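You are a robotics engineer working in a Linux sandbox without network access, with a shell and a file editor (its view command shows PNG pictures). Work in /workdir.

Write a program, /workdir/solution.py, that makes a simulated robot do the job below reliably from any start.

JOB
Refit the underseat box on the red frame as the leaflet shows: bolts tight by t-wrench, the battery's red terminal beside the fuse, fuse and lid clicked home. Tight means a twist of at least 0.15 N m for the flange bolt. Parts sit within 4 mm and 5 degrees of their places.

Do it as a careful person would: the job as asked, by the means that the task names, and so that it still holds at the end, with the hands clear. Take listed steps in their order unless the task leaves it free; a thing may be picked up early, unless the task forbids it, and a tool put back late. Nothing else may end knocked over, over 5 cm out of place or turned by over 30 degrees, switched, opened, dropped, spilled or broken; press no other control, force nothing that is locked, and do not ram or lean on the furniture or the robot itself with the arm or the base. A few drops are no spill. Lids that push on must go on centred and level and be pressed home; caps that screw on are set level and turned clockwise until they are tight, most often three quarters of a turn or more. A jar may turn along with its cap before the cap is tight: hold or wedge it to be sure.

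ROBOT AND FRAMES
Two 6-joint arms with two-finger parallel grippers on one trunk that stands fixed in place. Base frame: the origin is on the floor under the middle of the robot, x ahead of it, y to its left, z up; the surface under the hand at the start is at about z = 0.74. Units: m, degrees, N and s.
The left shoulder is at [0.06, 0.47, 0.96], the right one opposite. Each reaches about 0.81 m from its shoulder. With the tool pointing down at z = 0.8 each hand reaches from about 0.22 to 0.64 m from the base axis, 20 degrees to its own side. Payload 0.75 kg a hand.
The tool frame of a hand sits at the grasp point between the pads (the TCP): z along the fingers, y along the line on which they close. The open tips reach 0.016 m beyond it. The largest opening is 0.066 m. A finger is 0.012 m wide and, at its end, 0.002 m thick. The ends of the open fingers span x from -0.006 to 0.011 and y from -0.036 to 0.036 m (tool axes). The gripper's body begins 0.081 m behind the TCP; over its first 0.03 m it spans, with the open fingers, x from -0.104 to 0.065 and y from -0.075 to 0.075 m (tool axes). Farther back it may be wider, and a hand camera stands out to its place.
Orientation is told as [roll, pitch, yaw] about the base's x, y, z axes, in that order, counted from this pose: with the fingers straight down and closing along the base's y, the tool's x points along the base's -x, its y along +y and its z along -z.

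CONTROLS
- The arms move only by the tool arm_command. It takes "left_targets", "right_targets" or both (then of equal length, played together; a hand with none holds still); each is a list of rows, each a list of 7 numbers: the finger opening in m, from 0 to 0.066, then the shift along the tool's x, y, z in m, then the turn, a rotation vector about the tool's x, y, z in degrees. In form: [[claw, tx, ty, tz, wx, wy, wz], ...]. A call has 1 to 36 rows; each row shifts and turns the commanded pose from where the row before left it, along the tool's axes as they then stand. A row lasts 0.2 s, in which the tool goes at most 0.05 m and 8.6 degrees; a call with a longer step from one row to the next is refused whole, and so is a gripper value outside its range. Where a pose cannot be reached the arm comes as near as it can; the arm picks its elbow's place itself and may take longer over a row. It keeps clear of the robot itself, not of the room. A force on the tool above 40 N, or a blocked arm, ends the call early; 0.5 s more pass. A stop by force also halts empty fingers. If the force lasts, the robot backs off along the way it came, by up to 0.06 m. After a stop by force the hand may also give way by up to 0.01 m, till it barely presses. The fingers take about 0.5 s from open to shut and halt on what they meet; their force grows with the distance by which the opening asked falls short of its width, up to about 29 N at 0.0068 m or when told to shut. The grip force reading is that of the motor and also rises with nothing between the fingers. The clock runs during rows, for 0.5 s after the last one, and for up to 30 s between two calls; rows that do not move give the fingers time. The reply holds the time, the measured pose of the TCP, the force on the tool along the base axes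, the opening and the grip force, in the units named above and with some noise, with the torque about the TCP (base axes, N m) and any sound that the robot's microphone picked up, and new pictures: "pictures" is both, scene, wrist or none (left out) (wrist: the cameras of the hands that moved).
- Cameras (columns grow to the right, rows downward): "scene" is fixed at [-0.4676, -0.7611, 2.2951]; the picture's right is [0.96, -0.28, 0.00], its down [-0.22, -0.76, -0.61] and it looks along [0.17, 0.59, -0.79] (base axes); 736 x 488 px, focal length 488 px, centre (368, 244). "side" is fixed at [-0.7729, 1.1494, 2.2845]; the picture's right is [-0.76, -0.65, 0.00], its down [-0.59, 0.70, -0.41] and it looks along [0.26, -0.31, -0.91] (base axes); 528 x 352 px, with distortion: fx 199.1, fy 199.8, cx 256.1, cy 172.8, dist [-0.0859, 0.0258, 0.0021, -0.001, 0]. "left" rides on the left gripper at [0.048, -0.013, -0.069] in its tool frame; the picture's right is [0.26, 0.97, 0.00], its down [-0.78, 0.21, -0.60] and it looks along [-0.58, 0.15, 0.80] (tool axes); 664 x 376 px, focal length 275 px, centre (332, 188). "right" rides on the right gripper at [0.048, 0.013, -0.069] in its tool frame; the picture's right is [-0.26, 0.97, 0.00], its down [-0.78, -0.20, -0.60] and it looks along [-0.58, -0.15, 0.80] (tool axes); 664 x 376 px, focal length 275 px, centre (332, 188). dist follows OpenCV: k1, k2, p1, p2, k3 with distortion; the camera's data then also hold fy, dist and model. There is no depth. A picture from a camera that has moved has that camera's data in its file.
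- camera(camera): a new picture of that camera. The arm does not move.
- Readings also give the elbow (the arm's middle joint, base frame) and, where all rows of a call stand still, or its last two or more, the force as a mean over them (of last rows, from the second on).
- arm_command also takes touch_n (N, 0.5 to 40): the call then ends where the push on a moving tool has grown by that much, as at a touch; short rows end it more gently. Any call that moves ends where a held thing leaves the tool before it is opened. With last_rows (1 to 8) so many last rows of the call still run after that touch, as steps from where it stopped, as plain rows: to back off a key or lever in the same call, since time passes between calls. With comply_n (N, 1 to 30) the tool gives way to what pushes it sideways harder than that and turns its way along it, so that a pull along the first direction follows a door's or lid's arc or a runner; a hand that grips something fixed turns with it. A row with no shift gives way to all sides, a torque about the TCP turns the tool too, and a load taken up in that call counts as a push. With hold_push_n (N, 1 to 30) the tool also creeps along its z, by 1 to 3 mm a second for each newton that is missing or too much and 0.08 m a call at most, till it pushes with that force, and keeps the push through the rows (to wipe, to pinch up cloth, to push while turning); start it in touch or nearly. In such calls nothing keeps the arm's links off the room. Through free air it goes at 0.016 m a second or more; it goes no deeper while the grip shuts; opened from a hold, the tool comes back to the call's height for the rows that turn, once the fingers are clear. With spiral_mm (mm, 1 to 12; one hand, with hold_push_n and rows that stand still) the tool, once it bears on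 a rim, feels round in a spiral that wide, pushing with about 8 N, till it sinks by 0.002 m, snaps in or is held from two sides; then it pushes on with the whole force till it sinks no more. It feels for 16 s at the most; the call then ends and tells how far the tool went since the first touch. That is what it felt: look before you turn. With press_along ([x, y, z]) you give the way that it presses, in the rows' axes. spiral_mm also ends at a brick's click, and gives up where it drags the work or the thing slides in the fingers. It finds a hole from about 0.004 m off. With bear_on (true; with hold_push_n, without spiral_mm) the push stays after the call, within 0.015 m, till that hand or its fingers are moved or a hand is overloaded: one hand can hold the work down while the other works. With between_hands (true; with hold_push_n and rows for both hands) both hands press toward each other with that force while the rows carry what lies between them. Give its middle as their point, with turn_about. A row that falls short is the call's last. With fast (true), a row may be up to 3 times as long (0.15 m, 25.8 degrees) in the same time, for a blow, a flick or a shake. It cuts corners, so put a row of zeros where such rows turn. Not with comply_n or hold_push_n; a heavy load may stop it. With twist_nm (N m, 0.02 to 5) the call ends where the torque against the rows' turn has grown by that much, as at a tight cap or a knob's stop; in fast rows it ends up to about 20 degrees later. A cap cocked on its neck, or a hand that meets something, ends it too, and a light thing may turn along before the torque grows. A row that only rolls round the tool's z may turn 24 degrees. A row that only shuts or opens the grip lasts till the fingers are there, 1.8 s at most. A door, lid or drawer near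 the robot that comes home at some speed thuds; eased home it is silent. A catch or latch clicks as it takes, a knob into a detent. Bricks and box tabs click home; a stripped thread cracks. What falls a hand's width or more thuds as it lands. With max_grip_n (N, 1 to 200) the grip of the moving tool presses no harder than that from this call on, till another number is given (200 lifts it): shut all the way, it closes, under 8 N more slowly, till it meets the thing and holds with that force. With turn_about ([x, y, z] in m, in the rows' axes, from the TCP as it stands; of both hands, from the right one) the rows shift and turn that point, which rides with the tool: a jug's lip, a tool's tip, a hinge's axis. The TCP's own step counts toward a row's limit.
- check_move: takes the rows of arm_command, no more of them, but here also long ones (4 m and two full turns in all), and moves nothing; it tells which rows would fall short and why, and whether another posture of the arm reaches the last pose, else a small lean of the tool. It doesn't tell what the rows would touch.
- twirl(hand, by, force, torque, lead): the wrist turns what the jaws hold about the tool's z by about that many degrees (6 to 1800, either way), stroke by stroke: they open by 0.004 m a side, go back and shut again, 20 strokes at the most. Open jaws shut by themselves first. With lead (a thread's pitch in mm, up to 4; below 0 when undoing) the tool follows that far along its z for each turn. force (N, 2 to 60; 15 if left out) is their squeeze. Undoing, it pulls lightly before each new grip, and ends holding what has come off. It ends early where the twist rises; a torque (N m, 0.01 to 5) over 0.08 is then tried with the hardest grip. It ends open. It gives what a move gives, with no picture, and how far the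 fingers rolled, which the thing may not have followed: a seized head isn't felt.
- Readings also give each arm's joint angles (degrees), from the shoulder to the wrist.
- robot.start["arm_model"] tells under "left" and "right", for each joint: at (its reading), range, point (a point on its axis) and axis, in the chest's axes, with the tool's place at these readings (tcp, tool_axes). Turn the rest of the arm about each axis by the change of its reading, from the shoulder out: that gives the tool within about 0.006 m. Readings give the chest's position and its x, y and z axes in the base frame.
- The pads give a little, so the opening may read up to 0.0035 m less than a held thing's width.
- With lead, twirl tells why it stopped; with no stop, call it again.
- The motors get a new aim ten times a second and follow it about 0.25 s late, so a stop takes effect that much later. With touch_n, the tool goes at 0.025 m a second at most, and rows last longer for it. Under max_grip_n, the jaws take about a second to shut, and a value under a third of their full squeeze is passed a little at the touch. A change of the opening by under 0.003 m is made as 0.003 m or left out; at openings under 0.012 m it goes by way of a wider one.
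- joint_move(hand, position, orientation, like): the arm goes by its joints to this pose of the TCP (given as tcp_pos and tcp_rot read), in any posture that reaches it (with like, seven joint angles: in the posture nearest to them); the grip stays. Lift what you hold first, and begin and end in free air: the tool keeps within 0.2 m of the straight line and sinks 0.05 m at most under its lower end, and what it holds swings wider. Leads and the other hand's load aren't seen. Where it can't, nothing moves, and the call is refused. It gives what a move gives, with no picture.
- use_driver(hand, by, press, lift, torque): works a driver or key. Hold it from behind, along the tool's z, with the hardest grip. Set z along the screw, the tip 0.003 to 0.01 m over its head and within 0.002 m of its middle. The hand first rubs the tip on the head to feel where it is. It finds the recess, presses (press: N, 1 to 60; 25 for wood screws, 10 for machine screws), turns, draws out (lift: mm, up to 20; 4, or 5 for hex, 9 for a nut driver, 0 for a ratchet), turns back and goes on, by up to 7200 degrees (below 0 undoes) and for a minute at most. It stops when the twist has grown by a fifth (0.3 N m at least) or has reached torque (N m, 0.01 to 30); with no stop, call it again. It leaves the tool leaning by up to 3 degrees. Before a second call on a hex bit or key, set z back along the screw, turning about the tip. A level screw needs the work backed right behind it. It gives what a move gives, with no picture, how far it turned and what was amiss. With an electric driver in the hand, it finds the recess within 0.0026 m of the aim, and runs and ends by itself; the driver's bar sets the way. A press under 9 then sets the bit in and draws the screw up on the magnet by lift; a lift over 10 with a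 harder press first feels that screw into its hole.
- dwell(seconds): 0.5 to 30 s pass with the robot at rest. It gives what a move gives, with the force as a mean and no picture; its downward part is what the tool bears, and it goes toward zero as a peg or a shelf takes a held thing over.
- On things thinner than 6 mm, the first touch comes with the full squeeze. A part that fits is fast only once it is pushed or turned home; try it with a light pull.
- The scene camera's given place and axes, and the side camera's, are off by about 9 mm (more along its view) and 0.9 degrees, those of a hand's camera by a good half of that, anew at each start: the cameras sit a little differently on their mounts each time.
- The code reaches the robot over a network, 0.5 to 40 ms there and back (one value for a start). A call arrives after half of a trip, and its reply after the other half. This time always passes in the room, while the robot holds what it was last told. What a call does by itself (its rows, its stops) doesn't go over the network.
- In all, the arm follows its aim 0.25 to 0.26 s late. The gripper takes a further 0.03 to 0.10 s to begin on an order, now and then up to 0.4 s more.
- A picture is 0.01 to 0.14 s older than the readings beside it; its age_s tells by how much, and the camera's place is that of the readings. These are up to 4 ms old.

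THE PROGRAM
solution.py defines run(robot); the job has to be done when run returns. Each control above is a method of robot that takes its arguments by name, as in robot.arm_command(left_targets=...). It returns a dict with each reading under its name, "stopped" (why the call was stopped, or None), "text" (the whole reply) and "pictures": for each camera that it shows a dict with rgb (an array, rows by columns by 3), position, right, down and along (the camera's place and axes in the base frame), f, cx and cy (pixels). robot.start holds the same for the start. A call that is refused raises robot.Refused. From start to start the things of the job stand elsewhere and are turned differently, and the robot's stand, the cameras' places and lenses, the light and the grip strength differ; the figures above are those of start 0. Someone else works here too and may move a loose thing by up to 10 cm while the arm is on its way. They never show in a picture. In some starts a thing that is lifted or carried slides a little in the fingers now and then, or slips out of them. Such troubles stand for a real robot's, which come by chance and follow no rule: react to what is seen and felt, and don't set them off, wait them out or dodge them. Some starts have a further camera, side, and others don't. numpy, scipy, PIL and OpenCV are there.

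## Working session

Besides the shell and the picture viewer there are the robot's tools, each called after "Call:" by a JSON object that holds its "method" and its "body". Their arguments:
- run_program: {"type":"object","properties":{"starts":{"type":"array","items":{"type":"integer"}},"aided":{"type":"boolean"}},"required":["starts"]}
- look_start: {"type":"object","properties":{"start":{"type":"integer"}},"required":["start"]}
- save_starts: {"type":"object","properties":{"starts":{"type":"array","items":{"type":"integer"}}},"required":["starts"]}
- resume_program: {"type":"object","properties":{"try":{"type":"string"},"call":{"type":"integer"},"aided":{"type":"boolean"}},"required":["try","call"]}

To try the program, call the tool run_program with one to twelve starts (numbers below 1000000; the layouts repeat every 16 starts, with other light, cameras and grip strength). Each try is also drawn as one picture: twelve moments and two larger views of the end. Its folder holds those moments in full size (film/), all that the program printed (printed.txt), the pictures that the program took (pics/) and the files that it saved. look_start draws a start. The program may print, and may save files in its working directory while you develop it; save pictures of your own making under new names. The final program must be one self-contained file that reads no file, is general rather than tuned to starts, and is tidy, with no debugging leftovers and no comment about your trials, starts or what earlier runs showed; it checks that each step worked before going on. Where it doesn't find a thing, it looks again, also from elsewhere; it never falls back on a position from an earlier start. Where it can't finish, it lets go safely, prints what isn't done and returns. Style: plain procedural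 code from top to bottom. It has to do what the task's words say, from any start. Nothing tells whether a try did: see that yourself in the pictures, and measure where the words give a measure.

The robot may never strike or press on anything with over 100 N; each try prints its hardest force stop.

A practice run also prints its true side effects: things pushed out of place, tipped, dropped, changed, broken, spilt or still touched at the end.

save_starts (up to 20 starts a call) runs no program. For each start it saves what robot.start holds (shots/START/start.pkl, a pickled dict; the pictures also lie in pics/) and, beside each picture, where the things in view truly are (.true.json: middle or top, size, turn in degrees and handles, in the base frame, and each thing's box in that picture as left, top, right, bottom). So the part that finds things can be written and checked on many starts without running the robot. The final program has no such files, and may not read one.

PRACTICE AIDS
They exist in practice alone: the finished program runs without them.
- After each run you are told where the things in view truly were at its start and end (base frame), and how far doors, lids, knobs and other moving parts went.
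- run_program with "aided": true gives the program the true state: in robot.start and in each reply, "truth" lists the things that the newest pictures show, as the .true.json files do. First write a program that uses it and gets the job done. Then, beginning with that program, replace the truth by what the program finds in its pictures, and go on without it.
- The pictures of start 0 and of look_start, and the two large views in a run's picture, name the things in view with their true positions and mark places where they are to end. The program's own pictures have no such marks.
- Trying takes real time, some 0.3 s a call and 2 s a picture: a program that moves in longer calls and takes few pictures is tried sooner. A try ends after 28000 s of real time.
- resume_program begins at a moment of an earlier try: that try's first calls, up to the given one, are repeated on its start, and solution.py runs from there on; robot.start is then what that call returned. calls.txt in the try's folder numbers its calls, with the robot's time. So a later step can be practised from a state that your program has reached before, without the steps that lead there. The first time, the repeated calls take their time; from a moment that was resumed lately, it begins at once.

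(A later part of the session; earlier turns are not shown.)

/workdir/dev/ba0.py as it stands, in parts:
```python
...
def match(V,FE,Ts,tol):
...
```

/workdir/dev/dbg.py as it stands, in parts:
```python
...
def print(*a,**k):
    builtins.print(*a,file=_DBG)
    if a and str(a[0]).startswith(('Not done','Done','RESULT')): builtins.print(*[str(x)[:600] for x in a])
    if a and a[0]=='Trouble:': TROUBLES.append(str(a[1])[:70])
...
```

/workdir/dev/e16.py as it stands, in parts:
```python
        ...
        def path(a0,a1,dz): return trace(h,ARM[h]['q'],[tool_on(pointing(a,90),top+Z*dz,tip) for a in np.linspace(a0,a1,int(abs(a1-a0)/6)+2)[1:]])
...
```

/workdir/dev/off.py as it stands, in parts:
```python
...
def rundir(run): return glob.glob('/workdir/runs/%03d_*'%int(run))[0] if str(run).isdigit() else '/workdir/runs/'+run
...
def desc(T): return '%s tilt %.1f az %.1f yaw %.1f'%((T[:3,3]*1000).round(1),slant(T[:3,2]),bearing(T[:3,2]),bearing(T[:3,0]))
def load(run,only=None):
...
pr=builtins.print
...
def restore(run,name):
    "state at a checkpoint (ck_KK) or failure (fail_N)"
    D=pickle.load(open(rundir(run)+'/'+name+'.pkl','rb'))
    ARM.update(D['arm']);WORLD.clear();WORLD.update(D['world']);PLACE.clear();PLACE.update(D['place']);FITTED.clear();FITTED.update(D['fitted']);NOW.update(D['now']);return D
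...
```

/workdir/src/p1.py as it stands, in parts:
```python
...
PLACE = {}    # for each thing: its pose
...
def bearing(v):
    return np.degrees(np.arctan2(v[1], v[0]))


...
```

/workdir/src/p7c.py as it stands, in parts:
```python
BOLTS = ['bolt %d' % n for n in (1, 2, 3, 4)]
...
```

```bash
cd /workdir; cat dev/sh.py; cat tmp/m2.py; cat dev/off.py | head -80; cat src/p4.py
```

```text
from off import *
V,L=load(sys.argv[1])
sel=sys.argv[2] if len(sys.argv)>2 else ':'
if ':' in sel: V=eval('V[%s]'%sel)
elif '-' in sel: a,b=map(int,sel.split('-'));V=[v for v in V if a<=v['call']<=b]
else: V=[v for c in sel.split(',') for v in V if v['call']==int(c)]
cols=int(sys.argv[3]) if len(sys.argv)>3 else 3
sc=float(sys.argv[4]) if len(sys.argv)>4 else 0.75
crop=eval(sys.argv[5]) if len(sys.argv)>5 else (0,664,0,376)
sheet([gam(v['rgb'][crop[2]:crop[3],crop[0]:crop[1]]) for v in V],cols,sc,['%d %s'%(v['call'],v['hand'][0]) for v in V])
import sys;sys.path.insert(0,'/workdir/dev')
from off import *
V,L=load('063_start24',lambda v:830<v['call']<872)
restore('063_start24','ck_09')
NOW['is']=lambda n,P:'centre %s'%(at(P,[0,0,0.082])*1000).round(1)
byc={v['call']:v for v in V}
def readat(c): return next(L[i][2] for i in range(c-1,0,-1) if 'left_joint angles' in L[i][2])
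for calls in ((840,837,839),(852,849,851)):
    NOW['read']=readat(calls[0])
    views=[byc[c] for c in calls]
    pr([ (t['centre'],t['yaw'],t['tilt']) for t in views[1]['truth'] if 'short' in t['name']])
    t=time.time();W=see_wrench(views,held('left'),[1.5,1.5,2,1.5,1.5,4],'left');pr(desc(held('left')),time.time()-t)
"offline access to the program's functions"
import pickle,sys,glob,time,json
for _f in sorted(glob.glob('/workdir/src/p*.py')): exec(compile(open(_f).read(),_f,'exec'))
exec(open('/workdir/dev/c0.py').read().split('def cal0')[0])
np.set_printoptions(precision=4,suppress=True,linewidth=200)
class Dummy:
    def __init__(s,n): s.start=pickle.load(open(f'/workdir/shots/{n}/start.pkl','rb'))
    Refused=RuntimeError
    def joint_move(s,**k): return s.start
def cal0():
    for h in HANDS: ARM[h]['base'],ARM[h]['offsets'],ARM[h]['mount']=[np.array(a) for a in CAL0[h]]
begin(Dummy(0));cal0()
def rundir(run): return glob.glob('/workdir/runs/%03d_*'%int(run))[0] if str(run).isdigit() else '/workdir/runs/'+run
def oldviews(run,calls=None):
    L=pickle.load(open(rundir(run)+'/log.pkl','rb'));V=[]
    for i,(n,kw,e,cmd) in enumerate(L):
        if 't' in e: NOW['read']=e
        for h,p in e.get('pictures',{}).items():
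            if h in HANDS and (calls is None or i in calls): V.append(place_view(dict(hand=h,rgb=p['rgb'],q=joints(h),gap=opening(h),call=i)))
    return V
def gam(im,g=0.7): return (255*(im/255)**g).astype(np.uint8)
def overlay(v,model,T,size=300,margin=12,g=0.8,solids=(),col=(0,255,0)):
    P,n,w=seen_edges(v,model,T,solids);al=project(v['camera'],at(T,model['points']))
    c=np.clip((al.min(0)+al.max(0))/2,0,[663,375]);r=min(np.ptp(al,axis=0).max()/2+margin,330);s=size/(2*r)
    M=np.array([[s,0,size/2-s*c[0]],[0,s,size/2-s*c[1]]])
    im=cv2.warpAffine(gam(v['rgb'],g),M,(size,size),flags=cv2.INTER_CUBIC)
    for p in project(v['camera'],P)*s+M[:,2]: cv2.circle(im,tuple(np.clip(p*4,-9999,9999).round().astype(int).tolist()),4,col,-1,shift=2)
    return im
def sheet(ims,cols=4,sc=1,labels=None,out='/workdir/tmp/a.png'):
    ims=[cv2.resize(np.ascontiguousarray(i),None,fx=sc,fy=sc,interpolation=cv2.INTER_AREA if sc<1 else cv2.INTER_CUBIC) for i in ims]
    h=max(i.shape[0] for i in ims);w=max(i.shape[1] for i in ims)
    M=np.zeros((h*((len(ims)+cols-1)//cols),w*cols,3),np.uint8)
    for j,i in enumerate(ims):
        if i.ndim==2: i=np.dstack([i]*3)
        i=i.copy()
        if labels is not None: cv2.putText(i,str(labels[j]),(3,14),0,0.5,(255,255,0),1)
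        M[(j//cols)*h:(j//cols)*h+i.shape[0],(j%cols)*w:(j%cols)*w+i.shape[1]]=i
    cv2.imwrite(out,M[:,:,::-1])
def desc(T): return '%s tilt %.1f az %.1f yaw %.1f'%((T[:3,3]*1000).round(1),slant(T[:3,2]),bearing(T[:3,2]),bearing(T[:3,0]))
def load(run,only=None):
    D=pickle.load(open(rundir(run)+'/log.pkl','rb'));ARM.update(D['arm']);[ARM[h].setdefault('bias',np.zeros(3)) for h in HANDS];WORLD.clear();WORLD.update(D['world']);NOW.update(D['now'])
    PLACE.clear();PLACE.update(D.get('place',{}));TENSORS.clear();NOW['extra']=D.get('extra')
    F=sorted((f for f in glob.glob(rundir(run)+'/pics/*t.png')),key=lambda f:int(f.split('/')[-1].split('_')[0]))[-len(D['pics']):]
    for i,v in enumerate(D['pics']):
        v['number']=(run,i)
        if 'rgb' not in v and (only is None or only(v)): v['rgb']=cv2.imread(F[i])[:,:,::-1].copy();assert v['hand'] in F[i]
        if 'rgb' in v: v['free']=free_pixels(v['hand'],v['gap'])
    return D['pics'],D['log']
def views0():
    "the 153 calibrated views of start 0 before anything was moved"
    V,R,*_=pickle.load(open('/workdir/tmp/kba_full.pkl','rb'));W=[]
    for v,T in zip(V,R[0]): W.append(dict(hand=v['h'],rgb=v['rgb'],camera=T,gap=v['gap'],free=free_pixels(v['h'],v['gap']),call=len(W)))
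    return W
def seeing(V,p,far=0.3,border=40):
    out=[]
    for v in V:
        u=project(v['camera'],p);d=np.linalg.norm(v['camera'][:3,3]-p)
        if d<far and border<u[0]<664-border and border<u[1]<376-border and v['free'][int(u[1]),int(u[0])] and (p-v['camera'][:3,3])@v['camera'][:3,2]>0: out.append((d,len(out),v))
    return [v for _,_,v in sorted(out)]
def fitdims(groups,build,p,spread,steps=(1,0.5,0.25),solids=()):
    "groups: list of [views,T]"
    p=dict(p)
    def sc(p):
        m=build(**p);return np.mean([edge_scores(V,m,T,np.zeros((1,6)),0,solids)[0][0] for V,T in groups])
    for st in steps:
        for g in groups: g[1]=refine(g[0],build(**p),g[1],spread,(1,0,0,0),solids)[0]
        best=sc(p)
        for k in p:
            for d in(st,-st):
                while True:
                    n=dict(p);n[k]+=d;s=sc(n)
                    if s<=best: break
                    p,best=n,s
        print(p,round(best,4),[desc(g[1]) for g in groups])
    return p
def ortho(v,O,ex,ey,w,h,res):
    W,H=int(w/res),int(h/res);T=v['camera']
    A=np.c_[np.array(ex)*res,np.array(ey)*res,np.array(O)-np.array(ex)*res*(W-1)/2-np.array(ey)*res*(H-1)/2-T[:3,3]]
    return cv2.warpPerspective(v['rgb'],LENS@T[:3,:3].T@A,(W,H),flags=cv2.INTER_CUBIC|cv2.WARP_INVERSE_MAP)
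def grid(im,res,step=0.01,c=(0,0),sg=(1,1)):


# ------------------------------------------------------------------ seeing

FOCAL, WIDTH, HEIGHT = 275.4, 664, 376
LENS = np.array([[FOCAL, 0, 331.5], [0, FOCAL, 187.5], [0, 0, 1]])
WHOLE = np.pad(np.ones((HEIGHT - 6, WIDTH - 6)), 3)
TENSORS = {}    # the edge images that were last used


def project(camera, points):
    p = (np.asarray(points) - camera[:3, 3]) @ camera[:3, :3] @ LENS.T
    return p[..., :2] / np.maximum(p[..., 2:], 0.005)


def rays(camera, pixels):
    return unit(np.c_[pixels, np.ones(len(pixels))] @ np.linalg.inv(LENS).T @ camera[:3, :3].T)


def on_plane(camera, pixels, z):
    d = rays(camera, pixels)
    return camera[:3, 3] + d * ((z - camera[2, 3]) / np.minimum(d[:, 2:], -0.05))


def finger_parts(gap):
    """The fingers as four convex clouds of points."""
    return [(finger_outline(depths) + Y * gap / 2) * [1, side, 1]
            for side, depths in product((1, -1), ([0, 16, 46], [46, 56, 66, 75]))]


def free_pixels(h, gap):
    """The part of a hand's picture that its own fingers leave free."""
    mask = np.ones((HEIGHT, WIDTH), np.uint8)
    for part in finger_parts(gap):
        grown = (part[:, None] + lattice(*[(-1.5, 1.5)] * 3)).reshape(-1, 3)
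        pixels = np.clip(project(ARM[h]['mount'], grown), -3000, 3000).astype(np.int32)
        cv2.fillConvexPoly(mask, cv2.convexHull(pixels), 0)
    mask[:3] = mask[-3:] = mask[:, :3] = mask[:, -3:] = 0
    return mask


def place_view(view):
    h = view['hand']
    view['tool'] = tool_at(h, view['q'])
    view['camera'] = view['tool'] @ ARM[h]['mount']
    view['free'] = free_pixels(h, view['gap'])
    return view


def snap(h):
    picture = call('camera', camera=h)['pictures'][h]
    NOW['pictures'] += 1
    return place_view(dict(number=NOW['pictures'], hand=h, rgb=picture['rgb'], q=joints(h), gap=opening(h)))


def hidden(eye, points, solids):
    """Which points lie behind one of these convex solids."""
    result = np.zeros(len(points), bool)
    way = unit(eye - points)
    far = np.linalg.norm(eye - points, axis=1)
    for faces in solids:
        rate = way @ faces[:, :3].T
        depth = faces[:, 3] - 0.15 * MM - points @ faces[:, :3].T
        t = depth / np.where(np.abs(rate) < 1e-9, 1e-9, rate)
        enter = np.where(rate < 0, t, 0).max(1)
        leave = np.minimum(np.where(rate >= 0, t, 9).min(1), far)
        result |= np.maximum(enter, 0) < leave
    return result


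def look_pose(h, target, distance, tilt, azimuth, spin=0, row=130):
    """The tool's pose that shows a target between the open fingers, the camera leaning by `tilt`."""
    mount = ARM[h]['mount']
    sight = rays(mount, [[332 + 8 * SIDE[h], row]])[0]
    R = pointing(azimuth, tilt, spin) @ rot(unit(np.cross(sight, Z)), slant(sight))
    return pose(R, target - R @ (mount[:3, 3] + sight * distance))


def look(target, distance, count=1, skip=(), tilts=(0, 45), h=None):
    """Pictures of a place from different sides, taken by the nearer hand unless one is named."""
    if h is None:
        h = 'left' if target[1] > 0 else 'right'
        park(OTHER[h])
    solids = [b for name, blocks in WORLD.items() if name not in skip for b in blocks]
    solids.append(block(goal(OTHER[h]), (-104, 70), (-80, 80), (-300, -55)))
    options = []
    for n, (far, *how) in enumerate(RANDOM.uniform((0, tilts[0], -180, -180), (1, tilts[1], 180, 180), (3000, 4))):
        if n > 600 and len(options) > 30:
            break
        T = look_pose(h, target, distance + (0.2 * far ** 3 if n < 1200 else 0.4 * far), *how)
        q = solve(h, T, parked(h), 8)
        if q is not None and abs(q[3]) < 110 and abs(q[4]) > 12 and abs(q[5]) < 140:
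            options.append((q, at(T, ARM[h]['mount'][:3, 3]) - target))
    views = []

    def cost(option):
        q, eye = option
        alike = sum(max(0, 0.55 - np.linalg.norm(unit(eye) - unit(v['camera'][:3, 3] - target))) for v in views)
        return np.linalg.norm(eye) / distance + 4 * alike + 0.001 * np.abs(q - ARM[h]['q']).sum() + 0.003 * slant(eye)

    while len(views) < count and options:
        options.sort(key=cost)
        while options:
            q, eye = options.pop(0)
            if clearance(h, q, 0.066) > 0.015 and not hidden(target + eye, target[None], solids)[0]:
                way = route(h, q, 0.066)
                if way is not None and follow(h, way, 0.066):
                    learn(h)
                    views.append(snap(h))
                    break
    return views


def look_again(view):
    travel(view['hand'], view['q'], 0.066)
    return snap(view['hand'])


def showing(views, point, within=0.6):
    """The views that show a point from no farther than `within`, the nearest first."""
    def distance(view):
        u, v = project(view['camera'], point)
        inside = 25 < u < WIDTH - 25 and 20 < v < HEIGHT - 20 and view['free'][int(v), int(u)]
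        return np.linalg.norm(view['camera'][:3, 3] - point) if inside else np.inf
    return [view for view in sorted(views, key=distance) if distance(view) < within]


# Things are known by their edges. A shape is made of prisms and of flat markings, all in mm.

def ring(radius, corners=20, x=0, y=0):
    a = np.arange(corners) * 2 * np.pi / corners
    return np.c_[x + radius * np.cos(a), y + radius * np.sin(a)]


def rectangle(xs, ys):
    return np.array([(xs[0], ys[0]), (xs[1], ys[0]), (xs[1], ys[1]), (xs[0], ys[1])], float)


def prism(outline, z0, z1, smooth=False):
    """The edges and faces of an upright prism whose outline runs anticlockwise."""
    a = np.c_[outline, np.zeros(len(outline))]
    b = np.roll(a, -1, 0)
    normals = unit(np.cross(b - a, Z))
    edges = []
    for i, n in enumerate(normals):
        edges += [(a[i] + Z * z1, b[i] + Z * z1, n, Z, True), (a[i] + Z * z0, b[i] + Z * z0, n, -Z, True),
                  (a[i] + Z * z0, a[i] + Z * z1, n, normals[i - 1], not smooth)]
    faces = np.r_[np.c_[normals, np.sum(normals * a, 1) * MM], [[0, 0, 1, z1 * MM], [0, 0, -1, -z0 * MM]]]
    return edges, [faces]


def rod(a, b, radius):
    """A round bar from a to b."""
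    way = np.subtract(b, a)
    R = rz(bearing(way)) @ ry(slant(way))
    edges, (faces,) = prism(ring(radius, 24), 0, np.linalg.norm(way), True)
    normals = faces[:, :3] @ R.T
    return ([(R @ p + a, R @ q + a, R @ n1, R @ n2, crease) for p, q, n1, n2, crease in edges],
            [np.c_[normals, faces[:, 3] + normals @ a * MM]])


def marking(outline, z, closed=True):
    a = np.c_[outline, np.full(len(outline), z)]
    return [(p, q, Z, Z, True) for p, q in zip(a, np.roll(a, -1, 0) if closed else a[1:])], []


def shape(spacing, *parts):
    """Sample the edges of some parts about every `spacing` mm."""
    rows = []
    for a, b, n1, n2, crease in (edge for edges, _ in parts for edge in edges):
        length = np.linalg.norm(b - a)
        n = max(1, round(length / spacing))
        rows += [((a + (b - a) * (i + 0.5) / n) * MM, unit(b - a), n1, n2, crease, length / n) for i in range(n)]
    names = 'points', 'along', 'face1', 'face2', 'crease', 'length'
    return dict(zip(names, map(np.array, zip(*rows))), solids=[s for _, solids in parts for s in solids])


def log_image(view):
    return cv2.GaussianBlur(np.log(view['rgb'].astype(np.float32) + 25), (0, 0), 0.6)


def products(image):
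    """The products of an image's slopes along its columns and rows, as a mean over the colours."""
    gx, gy = (cv2.Scharr(image, -1, *order, scale=1 / 32) for order in ((1, 0), (0, 1)))
    return [cv2.transform(p, np.full((1, 3), 1 / 3)) for p in (gx * gx, gx * gy, gy * gy)]


def gradients(view, blur):
    """The structure tensor of a picture, spread over `blur` pixels."""
    key = view['number'], blur
    if key in TENSORS:
        J = TENSORS.pop(key)
    elif blur:
        J = gradients(view, 0)
        J = cv2.GaussianBlur(J * (0.05 / (np.sqrt(J[..., :1] + J[..., 2:]) + 0.02)) ** 1.5, (0, 0), blur)
    else:
        J = np.dstack(products(log_image(view)))
    TENSORS[key] = J
    if len(TENSORS) > 20:
        del TENSORS[next(iter(TENSORS))]
    return J


def seen_edges(view, model, T, solids=()):
    """The edge samples that a view shows of a shape at T: points, normals in the picture, weights."""
    camera = view['camera']
    eye = at(inv(T), camera[:3, 3])
    front1, front2 = (np.sum((eye - model['points']) * model[f], 1) > 0 for f in ('face1', 'face2'))
    k = np.flatnonzero(np.where(model['crease'], front1 | front2, front1 ^ front2))
    k = k[~hidden(eye, model['points'][k], model['solids'])]
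    points = at(T, model['points'][k])
    pixels = project(camera, points)
    along = project(camera, points + model['along'][k] @ T[:3, :3].T * 0.1 * MM) - pixels + 1e-9
    u, v = np.clip(pixels, 0, [WIDTH - 1, HEIGHT - 1]).astype(int).T
    shown = (view['free'][v, u] > 0) & ~hidden(camera[:3, 3], points, solids)
    weight = model['length'][k] * np.minimum(np.linalg.norm(along, axis=1) * 10, 2.5)
    return points[shown], unit(along[shown] @ [[0, 1], [-1, 0]]), weight[shown]


def edge_scores(views, model, T, changes, blur=0, solids=(), pivot=None):
    """How well the pictures' edges bear out a shape at T after each of some changes (mm, degrees)."""
    pivot = T[:3, 3] if pivot is None else pivot
    turns = Rotation.from_rotvec(np.radians(changes[:, 3:])).as_matrix()
    total, weights = np.zeros(len(changes)), 1e-9
    for view in views:
        points, n, weight = seen_edges(view, model, T, solids)
        if len(points):
            moved = (points - pivot) @ turns.transpose(0, 2, 1) + pivot + changes[:, None, :3] * MM
            pixels = project(view['camera'], moved).astype(np.float32)
            J = cv2.remap(gradients(view, blur), pixels, None, cv2.INTER_LINEAR)
            across = J[..., 0] * n[:, 0] ** 2 + 2 * J[..., 1] * n[:, 0] * n[:, 1] + J[..., 2] * n[:, 1] ** 2
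            a, b = (np.sqrt(np.maximum(x, 0)) for x in (across, J[..., 0] + J[..., 2] - across))
            total += (a / (a + 0.05) - b / (b + 0.05)) @ weight
            weights += weight.sum()
    return total / weights, weights


def refine(views, model, T, spread, blurs=(2, 2, 1, 1, 0, 0, 0, 0), solids=(), pull=0.002, pivot=None):
    """The pose near T that fits the pictures best, and its score; `spread` is its doubt (mm, degrees)."""
    spread = np.array(spread, float)
    root, moved = np.diag(spread), np.zeros(6)
    for blur in blurs:
        changes = RANDOM.normal(0, 1, (300, 6)) @ root
        changes[0] = 0
        scores = edge_scores(views, model, T, changes, blur, solids, pivot)[0]
        scores -= pull * np.sum(((moved + changes) / np.maximum(spread, 1e-9)) ** 2, 1)
        best = changes[np.argsort(-scores)[:20]]
        step = best[:10].mean(0)
        moved += step
        T = shift(step[:3] * MM) @ about(T[:3, 3] if pivot is None else pivot, rot(step[3:], 1)) @ T
        root = np.linalg.qr(np.r_[(best - step) / np.sqrt(14), 0.3 * root], mode='r')
    return T, edge_scores(views, model, T, np.zeros((1, 6)), 0, solids)[0][0]
```

```bash
cd /workdir/dev; export OMP_NUM_THREADS=1; python sh.py 066_start26 1195-1225 3 0.75; grep -n "def wrench_blocks" -B30 -A12 ../src/p5.py | grep -n -i "wrench\|STEM\|HANDLE" ; sed -n '1195,1230p' ../runs/066_start26/calls.txt | cut -c1-150
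```

```text
31:97:def wrench_blocks(T):
32:98-    """Thicker than the wrench, which could else pass between the points that stand for a hand."""
1195 2492.2 s dwell
1196 2494.7 s arm_command
1197 2500.7 s arm_command
1198 2500.7 s camera
1199 2503.3 s arm_command
1200 2503.3 s camera
1201 2503.4 s camera
1202 2510.9 s arm_command
1203 2512.9 s arm_command
1204 2519.6 s arm_command
1205 2519.7 s camera
1206 2519.7 s camera
1207 2519.7 s camera
1208 2521.5 s arm_command
1209 2528.9 s arm_command
1210 2532.8 s arm_command
1211 2539.1 s arm_command
1212 2539.2 s camera
1213 2547.0 s arm_command
1214 2551.6 s arm_command
1215 2551.6 s camera
1216 2551.6 s camera
1217 2556.1 s arm_command
1218 2563.5 s arm_command
1219 2564.9 s arm_command
1220 2570.2 s arm_command
1221 2570.2 s camera
1222 2573.1 s arm_command
1223 2573.1 s camera
1224 2573.1 s camera
1225 2577.4 s arm_command
1226 2582.6 s arm_command
1227 2584.0 s arm_command
1228 2591.4 s arm_command
1229 2591.5 s camera
1230 2599.3 s arm_command
```

View /workdir/tmp/a.png

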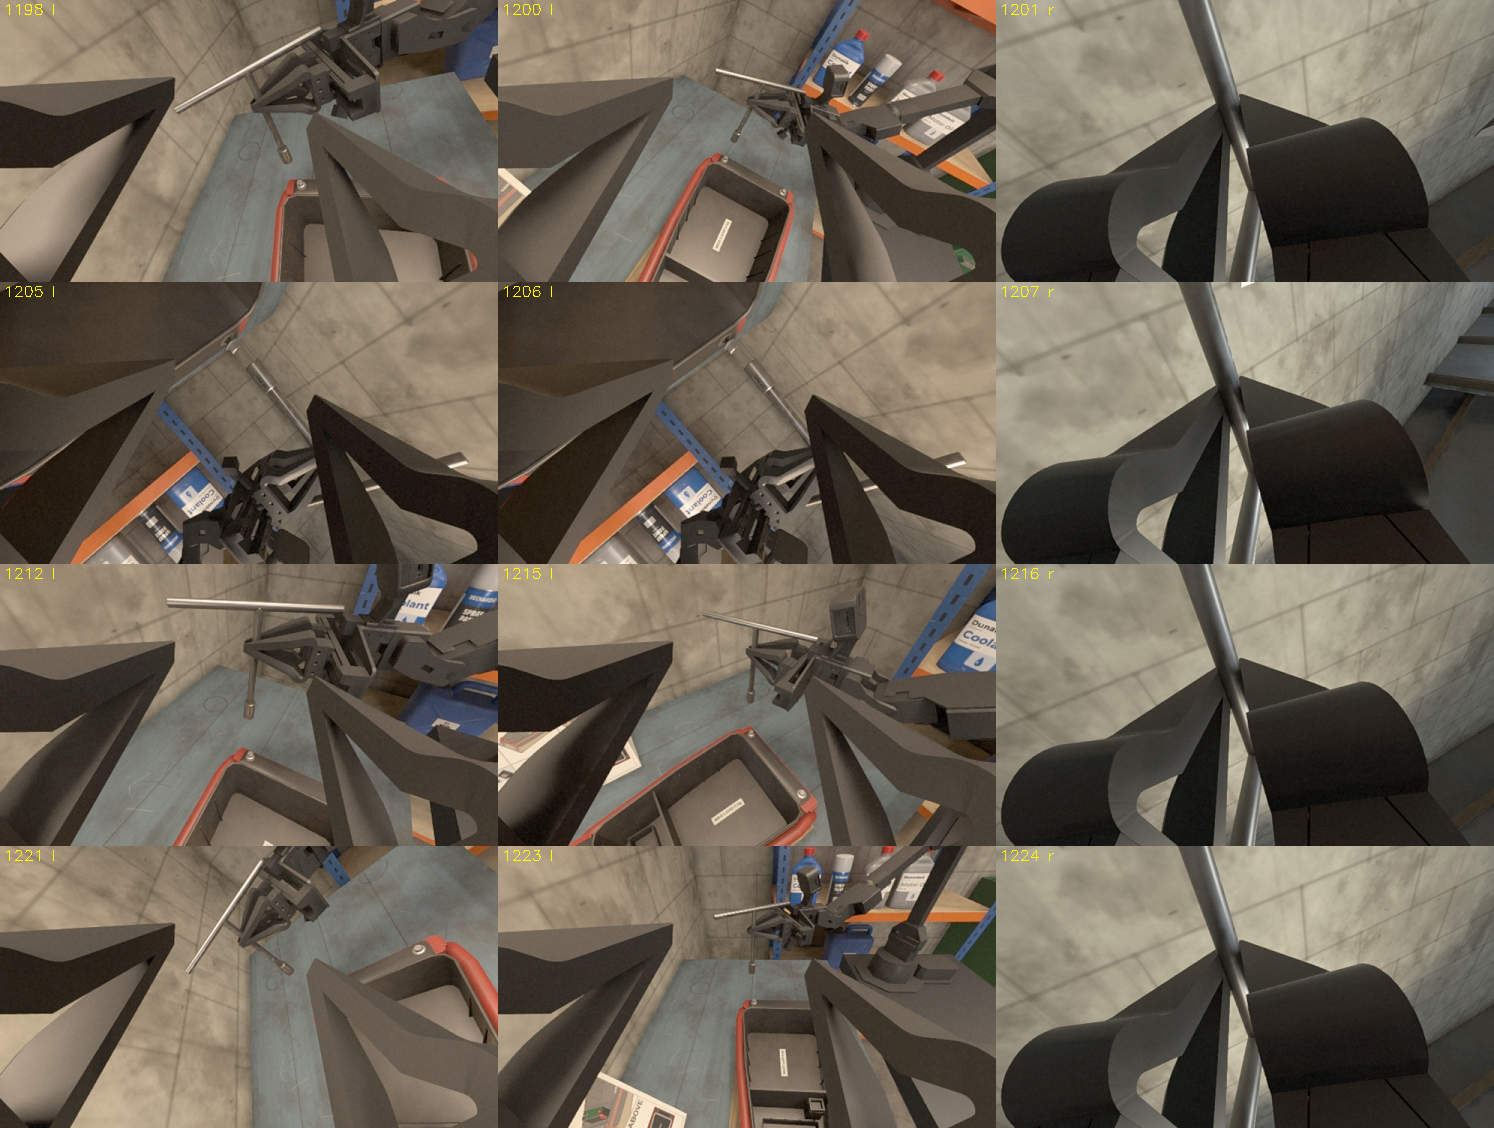

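```bash
cd /workdir; sed -n '80,140p' dev/off.py; sed -n '60,109p' src/p5.py; cat dev/dbg.py
```

```text
def grid(im,res,step=0.01,c=(0,0),sg=(1,1)):
    im=im.copy();H,W=im.shape[:2]
    us=[[(int(round((k*step-c[ax])*sg[ax]/res+(N-1)/2)),k) for k in range(-200,200)] for ax,N in((0,W),(1,H))]
    for ax,N in((0,W),(1,H)):
        us[ax]=[(u,k) for u,k in us[ax] if 0<=u<N]
        for u,k in us[ax]:
            if k%2==0: cv2.putText(im,str(int(round(k*step*1000))),(u-10,12) if ax==0 else (2,u+4),0,0.35,(0,255,255),1)
    for u,_ in us[0]:
        for w,_ in us[1]: im[w,u]=(0,255,0)
    return im
import builtins
pr=builtins.print
def quiet():
    builtins.print=lambda *a,**k:None;NOW['is']=lambda *a:'';NOW['spy']=lambda *a:''
def restore(run,name):
    "state at a checkpoint (ck_KK) or failure (fail_N)"
    D=pickle.load(open(rundir(run)+'/'+name+'.pkl','rb'))
    ARM.update(D['arm']);WORLD.clear();WORLD.update(D['world']);PLACE.clear();PLACE.update(D['place']);FITTED.clear();FITTED.update(D['fitted']);NOW.update(D['now']);return D
def topview(x=(0.15,0.8),y=(-0.7,0.7),res=0.001,extra=(),out='/workdir/tmp/a.png'):
    xs,ys=np.arange(x[1],x[0],-res),np.arange(y[1],y[0],-res);im=np.zeros((len(xs),len(ys),3),np.uint8)+30
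    for name,bl in WORLD.items():
        for b in bl:
            from scipy.spatial import HalfspaceIntersection
            c=np.linalg.lstsq(b[:3,:3],(b[:3,3]-b[3:,3])/2,rcond=None)[0]
            P=HalfspaceIntersection(b*[1,1,1,-1],c).intersections
            uv=np.int32(np.c_[(y[1]-P[:,1])/res,(x[1]-P[:,0])/res]);cv2.polylines(im,[cv2.convexHull(uv)],True,(int(min(255,80+(P[:,2].max()-0.74)*1500)),200,200))
    for P,col in extra:
        for p in P: cv2.circle(im,(int((y[1]-p[1])/res),int((x[1]-p[0])/res)),1,col,-1)
    cv2.imwrite(out,im[:,:,::-1])
    tubes = [block(T @ pose(rz(turn * s), [0, 0.111 * s, 0]), xs, (-10, 10), (90, 110))
             for s in (1, -1) for turn, xs in ((11, (-200, 0)), (4.5, (0, 195)))]
    legs = [block(T @ shift(np.array([x, y * s, 0]) * MM), (-9, 9), (-9, 9), (0, 110))
            for s in (1, -1) for x, y in ((186, 119), (-188, 78))]
    plates = [block(T, *plate, (90, PLATE_TOP)) for plate in PLATES]
    return tubes + legs + plates + [block(T, (-205, 205), (-135, 135), (0, 10))]


def box_blocks(T):
    walls = []
    for a, b in zip(RIM, np.roll(RIM, -1, 0)):
        wall = T @ pose(rz(bearing(b - a)) @ rot(X, 4.5), np.r_[a, 109.4] * MM)
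        walls.append(block(wall, (0, np.linalg.norm(b - a)), (0, 4), (-109.7, 0)))
    return walls + [block(T, (-197, -163), (-65, 65), (104, 110)), block(T, (164, 197), (-100, 100), (104, 110)),
                    block(T, (-58, -53.5), (-88, 88), (0, 99.5)), block(T, (-162, -152.6), (-45, 45), (90, 99.5)),
                    block(T, (-82, -58), (-66.2, -37.6), (0, SOCKET[2])), block(T, (-155, -30), (-72, 72), (0, 4.4)),
                    block(T, (-30, 155), (-92, 92), (0, 4.4))] + both(
        lambda s: block(T @ shift(np.array([22.3 * s - 111.9, 0, 0]) * MM), (-1.3, 1.3), (-60, 60), (0, 34)))


def battery_blocks(T):
    return [block(T, (-19.5, 19.5), (-56.5, 56.5), (0, 85))] + both(
        lambda s: block(T @ shift(Y * 0.044 * s), (-11, 1), (-6, 6), (0, 94)))


def lid_blocks(T):
    return [block(T, (-53, 53), (-86, 86), (0, 3)), block(T, (16, 26), (-26, 26), (0, 19))]


def fuse_blocks(T):
    return [block(T, (-7.8, 7.8), (-10.6, 10.6), (0, 34))]


def bolt_blocks(T):
    return [block(T, (-7, 7), (-7, 7), (0, 9)), block(T, (-2.5, 2.5), (-2.5, 2.5), (-10, 0))]


def wrench_blocks(T):
    """Thicker than the wrench, which could else pass between the points that stand for a hand."""
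    return [block(T, (-9, 9), (-9, 9), (0, 164)), block(T, (-93, 93), (-9, 9), (150.5, 168.5))]


def stand_blocks(T):
    return [block(T, (-28, 28), (-32, 32), (0, 8)), block(T, (-18, 18), (-18, 18), (0, STAND_TOP))]


def rack_blocks(T):
    screws = [block(T @ shift(np.array([x, y, 0]) * MM), (-3, 3), (-3, 3), (0, 10.7))
              for x, y in product((-22.5, 22.5), (-96, 96))]
    return screws + [block(T, (-30, 30), (-105, 105), (0, 7.7)), block(T, (-13, 13), (-88.5, 50.5), (0, 21.5))]
import pickle,time,traceback
np.set_printoptions(suppress=True,linewidth=200,precision=3)
import builtins
_DBG=open('debug.txt','w',buffering=1)
def print(*a,**k):
    builtins.print(*a,file=_DBG)
    if a and str(a[0]).startswith(('Not done','Done','RESULT')): builtins.print(*[str(x)[:600] for x in a])
    if a and a[0]=='Trouble:': TROUBLES.append(str(a[1])[:70])
TROUBLES=[];LOG=[];EXTRA=[];PICS=[];SEEN=set()
_call,_snap=call,snap
def call(control,**kw):
    r=_call(control,**kw)
    if 'truth' in r: NOW['truth']=r['truth']
    for l in r['text'].split('\n'):
        k=l.split(':')[0]
        if not any(s in k for s in('_tcp','_force','_torque','_gap','_joint','_elbow','chest','allow a turn','mean force','age_s','camera','picture','taken','stops so far')) and k!='t' and l.strip(): print('   [%d %s] %s'%(BASE[0]+len(LOG)+1,control,l[:300]))
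    LOG.append((control,kw,{k:v for k,v in r.items() if k not in('pictures',)}))
    return r
def snap(h):
    v=_snap(h);v['call']=len(LOG);v['truth']=NOW.get('truth');v['t']=NOW['read']['t'];v['other']=joints(OTHER[h]);PICS.append({k:x for k,x in v.items() if k not in('rgb','free')});return v
def dump():
    pickle.dump(dict(log=LOG,pics=PICS,arm=ARM,world=WORLD,place=PLACE,extra=EXTRA,now={k:v for k,v in NOW.items() if k not in('robot','is','spy')}),open('log.pkl','wb'))
def desc(T): return '%s tilt %.1f az %.1f yaw %.1f'%((T[:3,3]*1000).round(1),slant(T[:3,2]),bearing(T[:3,2]),bearing(T[:3,0]))
def show(tag,h):
    r=NOW['read'];print('[%d]'%len(LOG),tag,'t',r['t'],'pad',(at(here(h),PAD)*1000).round(1),'miss',((at(here(h),PAD)-at(goal(h),PAD))*1000).round(1),'dq',(joints(h)-ARM[h]['q']).round(1),'F',r[h+'_wrist_force'],'M',r[h+'_ft_torque'],'gap',r[h+'_finger_gap'],r[h+'_finger_force'])
def tell(*names):
    for t in NOW.get('truth') or []:
        if any(n in t['name'] for n in names): print('   truth',t['name'],t['centre'],t['yaw'],t['tilt'],{k:v for k,v in t.items() if k not in('name','centre','yaw','tilt','size','box','foot_top_z')})
_settle=settle
def settle(h,T,point=PAD,*a,**k):
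    n=len(LOG);r=_settle(h,T,point,*a,**k)
    print('   settle',r,len(LOG)-n,((at(here(h),point)-at(T,point))*1000).round(1),rvec((here(h)@inv(T))[:3,:3]).round(1));return r
NAMES={'box':'underseat box','battery':'slim battery','lid':'battery lid','fuse':'fuse block','bolt':'flange bolt','wrench':'short t-wrench'}
def truly(name,P):
    "nearest true thing of that kind in the recent pictures"
    n=name.split()[0];m=KIND[n]['model']['points'];c=at(P,(m.min(0)+m.max(0))/2)
    for v in PICS[::-1][:12]:
        L=[(np.linalg.norm(c-t['centre']),i,t) for i,t in enumerate(v['truth'] or []) if t['name']==NAMES[n]]
        if L and min(L)[0]<0.03:
            t=min(L)[2];return '| TRUE off %s yaw %.0f tilt %.0f'%(((c-t['centre'])*1000).round(1),t['yaw'],t['tilt'])
    return '| none'
def spy(h):
    if 'truth' not in NOW: return ''
    snap(h);return truly(ARM[h]['thing'],held(h))
NOW['extra']=EXTRA;NOW['is']=truly;NOW['spy']=spy
import glob,os
BASE=[0];STOP=[99];TRIES=[9]
_do=do
def state(): return dict(arm=ARM,world=WORLD,place=PLACE,fitted=FITTED,threads={n:(p,[{k:v[k] for k in('hand','q')} for v in V]) for n,(p,V) in THREADS.items()},now={k:v for k,v in NOW.items() if k not in('robot','is','spy','extra')},random=RANDOM.bit_generator.state)
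def do(step,arguments):
    k=next((i for i,s in enumerate(STEPS) if s[1:]==(step,arguments)),-1)
    if k>=0:
        call('dwell',seconds=0.5)
        pickle.dump(dict(state(),k=k,calls=BASE[0]+len(LOG)),open('ck_%02d.pkl'%k,'wb'))
    print('== step',k,STEPS[k][0] if k>=0 else 'end','call',BASE[0]+len(LOG),'t',NOW['read']['t'],'cpu %.0f'%time.process_time(),'pics',len(PICS),time.strftime('%H:%M:%S'))
    if k>=STOP[0]: return False
    def traced(*a):
        try: step(*a)
        except Failed: snapfail();print(''.join(traceback.format_exc().splitlines(True)[3::2][:0]),[f.name for f in traceback.extract_tb(sys.exc_info()[2])]);raise
    n=[0]
    def limited(*a):
        n[0]+=1
        if n[0]>TRIES[0] and k>=0: raise KeyboardInterrupt
        traced(*a)
    try: return _do(limited,arguments)
    except KeyboardInterrupt: return False
import sys
_run,_begin=run,begin
def resume(robot):
    for f in sorted(glob.glob('/workdir/runs/*/ck_*.pkl'),key=os.path.getmtime)[::-1]:
        D=pickle.load(open(f,'rb'));r=D['now']['read']
        if abs(r['t']-robot.start['t'])<0.35 and np.abs(np.subtract(r['left_tcp_pos'],robot.start['left_tcp_pos'])).max()<0.002:
            ARM.update(D['arm']);WORLD.update(D['world']);PLACE.update(D['place']);FITTED.update(D['fitted']);THREADS.update(D.get('threads',{}));NOW.update(D['now']);RANDOM.bit_generator.state=D['random']
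            NOW.update(robot=robot,read=robot.start);cv2.setNumThreads(1);BASE[0]=D['calls'];print('resumed',f);return D['k']
    raise RuntimeError('no checkpoint at %s'%robot.start['t'])
def run(robot):
    try:
        if robot.start['t']==0: return _run(robot)
        left=STEPS[resume(robot):]
        while left and do(*left[0][1:]): left.pop(0)
        do(recover,())
        print('Not done: '+left[0][0] if left else 'Done.')
    except BaseException: print(traceback.format_exc());raise
    finally:
        print('RESULT t',NOW['read']['t'],'cpu %.0f'%time.process_time(),'calls',len(LOG),'pics',len(PICS),'troubles',TROUBLES);dump()
def snapfail():
    tb=sys.exc_info()[2];loc=[]
    while tb:
        f=tb.tb_frame;loc.append((f.f_code.co_name,{k:v for k,v in f.f_locals.items() if isinstance(v,(str,float,int,np.ndarray))}));tb=tb.tb_next
    pickle.dump(dict(state(),loc=loc),open('fail_%d.pkl'%(BASE[0]+len(LOG)),'wb'))
```

```bash
cd /workdir; export OMP_NUM_THREADS=1; cat > tmp/n1.py <<'E'
import sys;sys.path.insert(0,'/workdir/dev')
from off import *
V,L=load(sys.argv[1],lambda v:False);last={}
x,y=map(float,sys.argv[2:4])
for v in V:
    for t in v.get('truth') or []:
        if t['name']=='flange bolt' and np.hypot(t['centre'][0]-x,t['centre'][1]-y)<0.02:
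            k=(tuple(np.round(t['centre'],4)),round(t['yaw']),round(t['tilt']))
            if k!=last: pr(v['call'],v['hand'],v['t'],k)
            last=k
restore(sys.argv[1],'ck_08');pr([desc(PLACE[b]) for b in BOLTS])
E
python tmp/n1.py 066_start37 0.645 0.182; sed -n '/^def start_bolt/,/^def press_home/p' src/p9.py; grep -n "step 4" -A32 runs/066_start37/debug.txt | cut -c1-200
```

```text
273 left 623.6 ((np.float64(0.645), np.float64(0.183), np.float64(0.894)), 169, 4)
277 left 628.8 ((np.float64(0.645), np.float64(0.182), np.float64(0.869)), 168, 0)
279 left 631.3 ((np.float64(0.645), np.float64(0.182), np.float64(0.869)), 129, 0)
['[544.7 181.1 863.1] tilt 0.0 az 0.0 yaw -4.5', '[645.4 181.4 868.9] tilt 0.0 az 0.0 yaw 14.9', '[ 509.1 -182.9  868.6] tilt 0.0 az 0.0 yaw 26.4', '[ 679.2 -183.   868.2] tilt 0.0 az 0.0 yaw 17.7']
def start_bolt(n):
    """Set a bolt into the n-th hole and give it a first turn with the fingers."""
    name = BOLTS[n]
    collar = hole('box', n, COLLAR_TOP)
    if not stands(name, shift(collar + 0.0048 * Z)):
        seat = shift(see_ring(look(collar, 0.15, 3, ('box', 'frame'), (0, 40)), COLLAR, collar) + 0.0048 * Z)
        stages = (0, 0), (0, 20), (0, 40), (0.03, 40), (0.03, 20), (0.03, 0)
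        endings = [[up(z) @ seat @ pose(rz(yaw - turn)) for z, turn in stages] for yaw in range(0, 360, 15)]
        h, way = fetch(name, endings)
        T = enter(h, way[0], 0.0052, 0.0065, 0.0012, 0.012, check_hold)
        foot = at(T, ARM[h]['inside'][:3, 3])
        qs = trace(h, ARM[h]['q'], [up(-0.003) @ about(foot, rz(-turn)) @ T for turn in range(5, 41, 5)])
        if qs is None or not follow(h, qs):
            raise Failed('the %s cannot be turned' % name)
        print('   turned', desc(inv(seat) @ held(h)), NOW['spy'](h))  # DBG
        put(name, seat)
        let_go(h, 0.022, 0.03)
        if not stands(name, seat):
            raise Failed('the %s does not stand in its hole' % name)
    FITTED.add(name)


def press_home(h, T):
53:== step 4 starting bolt 2 call 232 t 519.8 cpu 99 pics 95 13:12:46
54-   ring [ 1.5 -0.3  0.7] 0.52
55-   see bolt 2 [530.6 332.3 746.8] tilt 105.5 az -81.0 yaw 32.5 0.47 | TRUE off [-0.5 -0.2 -0. ] yaw -146 tilt 106
56-   see battery [719.7 257.5 739.4] tilt 0.1 az -172.8 yaw -123.0 0.49 | TRUE off [ 0.6 -0.5 -4.3] yaw -123 tilt 0
57-   see lid [649.5 383.3 739.9] tilt 0.1 az 82.2 yaw -92.6 0.46 | TRUE off [-1.5 -1.6 -0.1] yaw -93 tilt 0
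58-   pre bolt 2 left [531.5 326.3 757.9] tilt 154.5 az 99.0 yaw -81.0 [ 1.6  0.  -0.1] 0.25 | TRUE off [ 1.1 -0.2 -0.1] yaw -146 tilt 106
59-   settle True 0 [0.1 0.5 0.8] [-0.1  0.1 -0. ]
60-   settle True 2 [0.6 0.  0.6] [-0.3 -0.2  0.1]
61-   put down bolt 2 [585.4 269.  747.8] tilt 106.0 az 100.0 yaw -80.0
62-   see bolt 2 [584.6 268.3 747.2] tilt 103.3 az 99.6 yaw -149.5 0.52 | TRUE off [-0.4 -1.2  0.3] yaw 35 tilt 107
63-   see battery [719.8 257.5 739.7] tilt 0.3 az 155.1 yaw -122.1 0.59 | TRUE off [ 0.6 -0.4 -4. ] yaw -123 tilt 0
64-   see lid [651.1 384.7 739.9] tilt 0.3 az 76.6 yaw -92.5 0.49 | TRUE off [ 0.2 -0.2 -0.1] yaw -93 tilt 0
65-   pre bolt 2 left [582.9 277.8 757. ] tilt 136.7 az -80.4 yaw 99.6 [-0.6  1.8 -0.1] 0.31 | TRUE off [-0.9  0.6  0.2] yaw 35 tilt 107
66-   settle True 1 [ 0.1 -0.3  0. ] [ 0.1 -0.1 -0.2]
67-   settle True 0 [-0.2 -0.3  0.7] [-0.2  0.   0.1]
68-   hold bolt 2 [ 0.1  0.5 -0.4] tilt 0.4 az 77.0 yaw -0.0 0.27 0.0126 tilt 103 | TRUE off [-1.4  0.5  0.1] yaw 31 tilt 106
69-   hold bolt 2 [ 0.1  0.1 -0.5] tilt 4.4 az -50.9 yaw 0.2 0.43 0.0126 tilt 5 | TRUE off [ 0.5 -0.5  0.8] yaw 169 tilt 4
70-   settle True 1 [0.1 0.  0.3] [0.3 0.  0.4]
71-   enter 0 0 0 [0.1 0.5 1. ] tilt 0.2 az -150.2 yaw -0.2 | TRUE off [ 0.6  0.2 -0.2] yaw 168 tilt 0
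72-   turned [ 0.5 -0.4  0.4] tilt 0.0 az -65.4 yaw -85.3 | TRUE off [ 0.7 -0.5 -0.7] yaw 129 tilt 0
73-   started [ 0.2 -0.5  0.5] tilt 1.8 az 66.4 yaw 14.9 0.27 | TRUE off [ 0.4 -0.6 -0.6] yaw 129 tilt 0
74-== step 5 starting bolt 3 call 286 t 643.0 cpu 120 pics 112 13:14:21
75-   ring [-0.2 -0.8  0.5] 0.49
76-   see bolt 3 [481.7 405.2 754.5] tilt 95.3 az 163.4 yaw -31.2 0.49 | TRUE off [ 0.2  0.1 -0.4] yaw 114 tilt 100
77-   see lid [651.4 384.4 739.7] tilt 0.3 az 88.6 yaw -92.7 0.43 | TRUE off [ 0.4 -0.5 -0.3] yaw -93 tilt 0
78-   pre bolt 3 left [481.  402.4 766.5] tilt 174.7 az -1.6 yaw 88.4 [-0.3 -0.6 -0. ] 0.19 | TRUE off [-0.2 -0.5 -0.4] yaw 114 tilt 100
79-   settle False 4 [-0.1  0.4 -1.2] [ 0.2 -0.2  0.2]
80-   settle True 0 [-0.2 -0.4  0.8] [-0.  -0.1  0. ]
81-   put down bolt 3 [377.7 -75.1 747.8] tilt 106.0 az 140.0 yaw -40.0
82-   see bolt 3 [379.5 -81.  746.2] tilt 67.7 az 150.3 yaw -169.1 0.52 | TRUE off [-0.1 -0.3  0.1] yaw -79 tilt 64
83-   pre bolt 3 right [370.9 -76.1 757.9] tilt 134.3 az -29.7 yaw 150.3 [ 0.5 -0.   0. ] 0.25 | TRUE off [ 0.5 -0.3  0.1] yaw -79 tilt 64
84-   settle True 0 [-0.1  0.5 -0.4] [-0.2  0.1 -0. ]
85-   settle True 0 [-0.1 -0.3  0. ] [-0.1 -0.  -0. ]
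```

```bash
cd /workdir; cat > tmp/n2.py <<'E'
import glob,re,collections
C=collections.Counter()
for f in sorted(glob.glob('runs/06[1-9]_*/debug.txt')):
    step=None;seq=[];out=[]
    for l in open(f):
        m=re.match(r'== step (-?\d+)',l)
        if m or l.startswith('   stroke') or l.startswith('Trouble') or l.startswith('   pulled'):
            if seq: out.append('%s:%s%s'%(step,len(seq),'' if len(seq)<3 else '('+','.join(seq)+')'));C[len(seq)]+=1;seq=[]
            if m: step=int(m.group(1))
        m=re.match(r'   enter (\S+) (\S+) (\S+) ',l)
        if m and step in(7,8,9,10): seq.append(m.group(3))
    print(f.split('/')[1],' '.join(out))
print(sorted(C.items()))
E
python tmp/n2.py; sed -n '/^def stands/,/^def start_bolt/p' src/p9.py
```

```text
061_start11 7:2 7:1 8:2 8:1 9:1 9:1 10:2
061_start12 7:1 7:1 8:1 9:2 9:1 10:2
061_start14 7:1 7:1 8:1 9:1 10:11(0,0,11,-11,23,-23,0,0,0,0,0)
061_start15 7:2 7:2 8:1 8:1 9:1 10:1 10:1
061_start3 7:1 7:12(0,0,11,-11,23,-23,0,0,0,0,0,0) 7:8(0,0,11,-11,23,-23,0,0) 8:7(0,0,11,-11,23,-23,0) 9:1 9:1 10:2
061_start7 7:2 7:1 8:1 9:2 10:1 10:5(0,0,11,-11,23) 10:1
061_start8 
061_start9 
062_start0 
062_start1 7:1 8:1 8:1 9:1 9:1 10:1 10:2
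062_start14 7:1 7:5(0,0,11,-11,23)
062_start4 7:1 7:1 8:8(0,0,11,-11,23,-23,0,0) 9:1 10:1 10:1
062_start5 
062_start6 7:2 7:1 8:1 9:1 9:1 10:7(0,0,11,-11,23,-23,0)
062_start8 7:1 7:1 7:1 8:1 8:1 9:1 9:1 9:1 10:1
062_start9 7:1 7:1 8:1
063_start0 7:1 8:1 9:1 9:13(0,0,0,0,11,-11,23,-23,0,0,0,0,0) 10:1
063_start14 7:2 7:1 8:1 8:2 8:6(0,0,0,0,11,-11) 9:1 9:1 10:1
063_start21 7:4(0,0,0,0) 8:1 8:2 9:2 9:1 10:2
063_start22 7:2 7:2 8:2 9:1 10:2 10:1
063_start23 7:1 7:1 8:1 8:1 9:1 9:1 10:1
063_start24 7:1 7:1 8:1 9:2 9:2 9:1 10:1
063_start5 7:1 8:4(0,0,0,0) 8:1 9:1 10:3(0,0,0) 10:15(0,0,0,0,11,-11,23,-23,0,0,0,0,0,0,0)
063_start9 7:2 7:1 8:2 9:1 9:2 9:4(0,0,0,0) 10:2 10:1
064_start0 
065_start0 7:1 7:2
066_start25 7:2 7:1 8:1 8:1 9:2 9:1 9:2 10:1
066_start26 7:1 7:4(0,0,0,0) 8:5(0,0,0,0,11) 9:1 9:1 9:1
066_start27 7:3(0,0,0) 7:1 8:1 9:2 10:1
066_start28 7:1 8:2 8:1 9:1 9:2 10:2
066_start29 
066_start31 7:2 7:4(0,0,0,0) 8:1 9:3(0,0,0) 9:2 10:1
066_start32 7:4(0,0,0,0) 7:1 8:1 9:2 9:1 10:1 10:2
066_start37 7:1 8:8(0,0,0,0,11,-11,23,-23)
[(1, 106), (2, 39), (3, 3), (4, 6), (5, 3), (6, 1), (7, 2), (8, 3), (11, 1), (12, 1), (13, 1), (15, 1)]
def stands(name, seat):
    """Tell if a bolt that was set down near its seat is seen to stand there."""
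    if name not in WORLD or apart(PLACE[name], seat) > 0.004:
        return False
    views = look(middle(name), 0.13, 2, (name, 'box'), (25, 60))
    P, score = max((refine(views, BOLT, seat @ pose(rz(yaw)), [1, 1, 1, 3, 3, 8], solids=WORLD['box'])
                    for yaw in (0, 20, 40)), key=lambda fit: fit[1])
    print('   started', desc(inv(seat) @ P), round(score, 2), NOW['is'](name, P))  # DBG
    upright = score > 0.12 and slant(P[:3, 2]) < 8 and P[2, 3] < seat[2, 3] + 0.003
    put(name, level(P) if upright else P)
    return upright


def start_bolt(n):
```

```bash
cd /workdir; export OMP_NUM_THREADS=1; cat > tmp/n3.py <<'E'
import sys;sys.path.insert(0,'/workdir/dev')
from off import *
import re
for run in sys.argv[1:]:
    V,L=load(run,lambda v:False)
    lines=open(rundir(run)+'/debug.txt').read().split('\n');step=None;steps={}
    for l in lines:
        m=re.match(r'== step (-?\d+) .* call (\d+)',l)
        if m: steps[int(m.group(1))]=int(m.group(2))
    for k in (7,8,9,10):
        if k not in steps: continue
        restore(run,'ck_%02d'%k);P=PLACE[BOLTS[k-7]];hist=[];last=None
        for v in V:
            if v['call']>steps.get(k+1,1e9): break
            for t in v.get('truth') or []:
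                if t['name']=='flange bolt' and np.linalg.norm(t['centre']-P[:3,3])<0.004:
                    y=round(t['yaw'])%60
                    if y!=last: hist.append((v['call'],y))
                    last=y
        a=next(i for i,l in enumerate(lines) if l.startswith('== step %d '%k));tr=[]
        for l in lines[a+1:]:
            if l.startswith(('==','   stroke')): break
            m=re.match(r'   enter (\S+) (\S+) (\S+) \[(.*)\].*yaw (-?\d+) tilt (\d+)',l)
            if m: tr.append('%d/%.0f'%(int(m.group(5))%60,float(m.group(4).split()[2])))
        pr(run,k,'est %.0f'%(bearing(P[:3,0])%60),'true',[h for h in hist if h[0]<steps[k]][-1:],[h for h in hist if h[0]>=steps[k]][:3],'call',steps[k],' '.join(tr))
E
python tmp/n3.py 061_start14 061_start3 062_start4 062_start6 063_start{0,21,5,22,23,24} 066_start{25,26,27,28,31,32,37}
```

```text
Traceback (most recent call last):
  File "/workdir/tmp/n3.py", line 24, in <module>
    if m: tr.append('%d/%.0f'%(int(m.group(5))%60,float(m.group(4).split()[2])))
                                                  ~~~~~^^^^^^^^^^^^^^^^^^^^^^^
ValueError: could not convert string to float: '2.6]'
```

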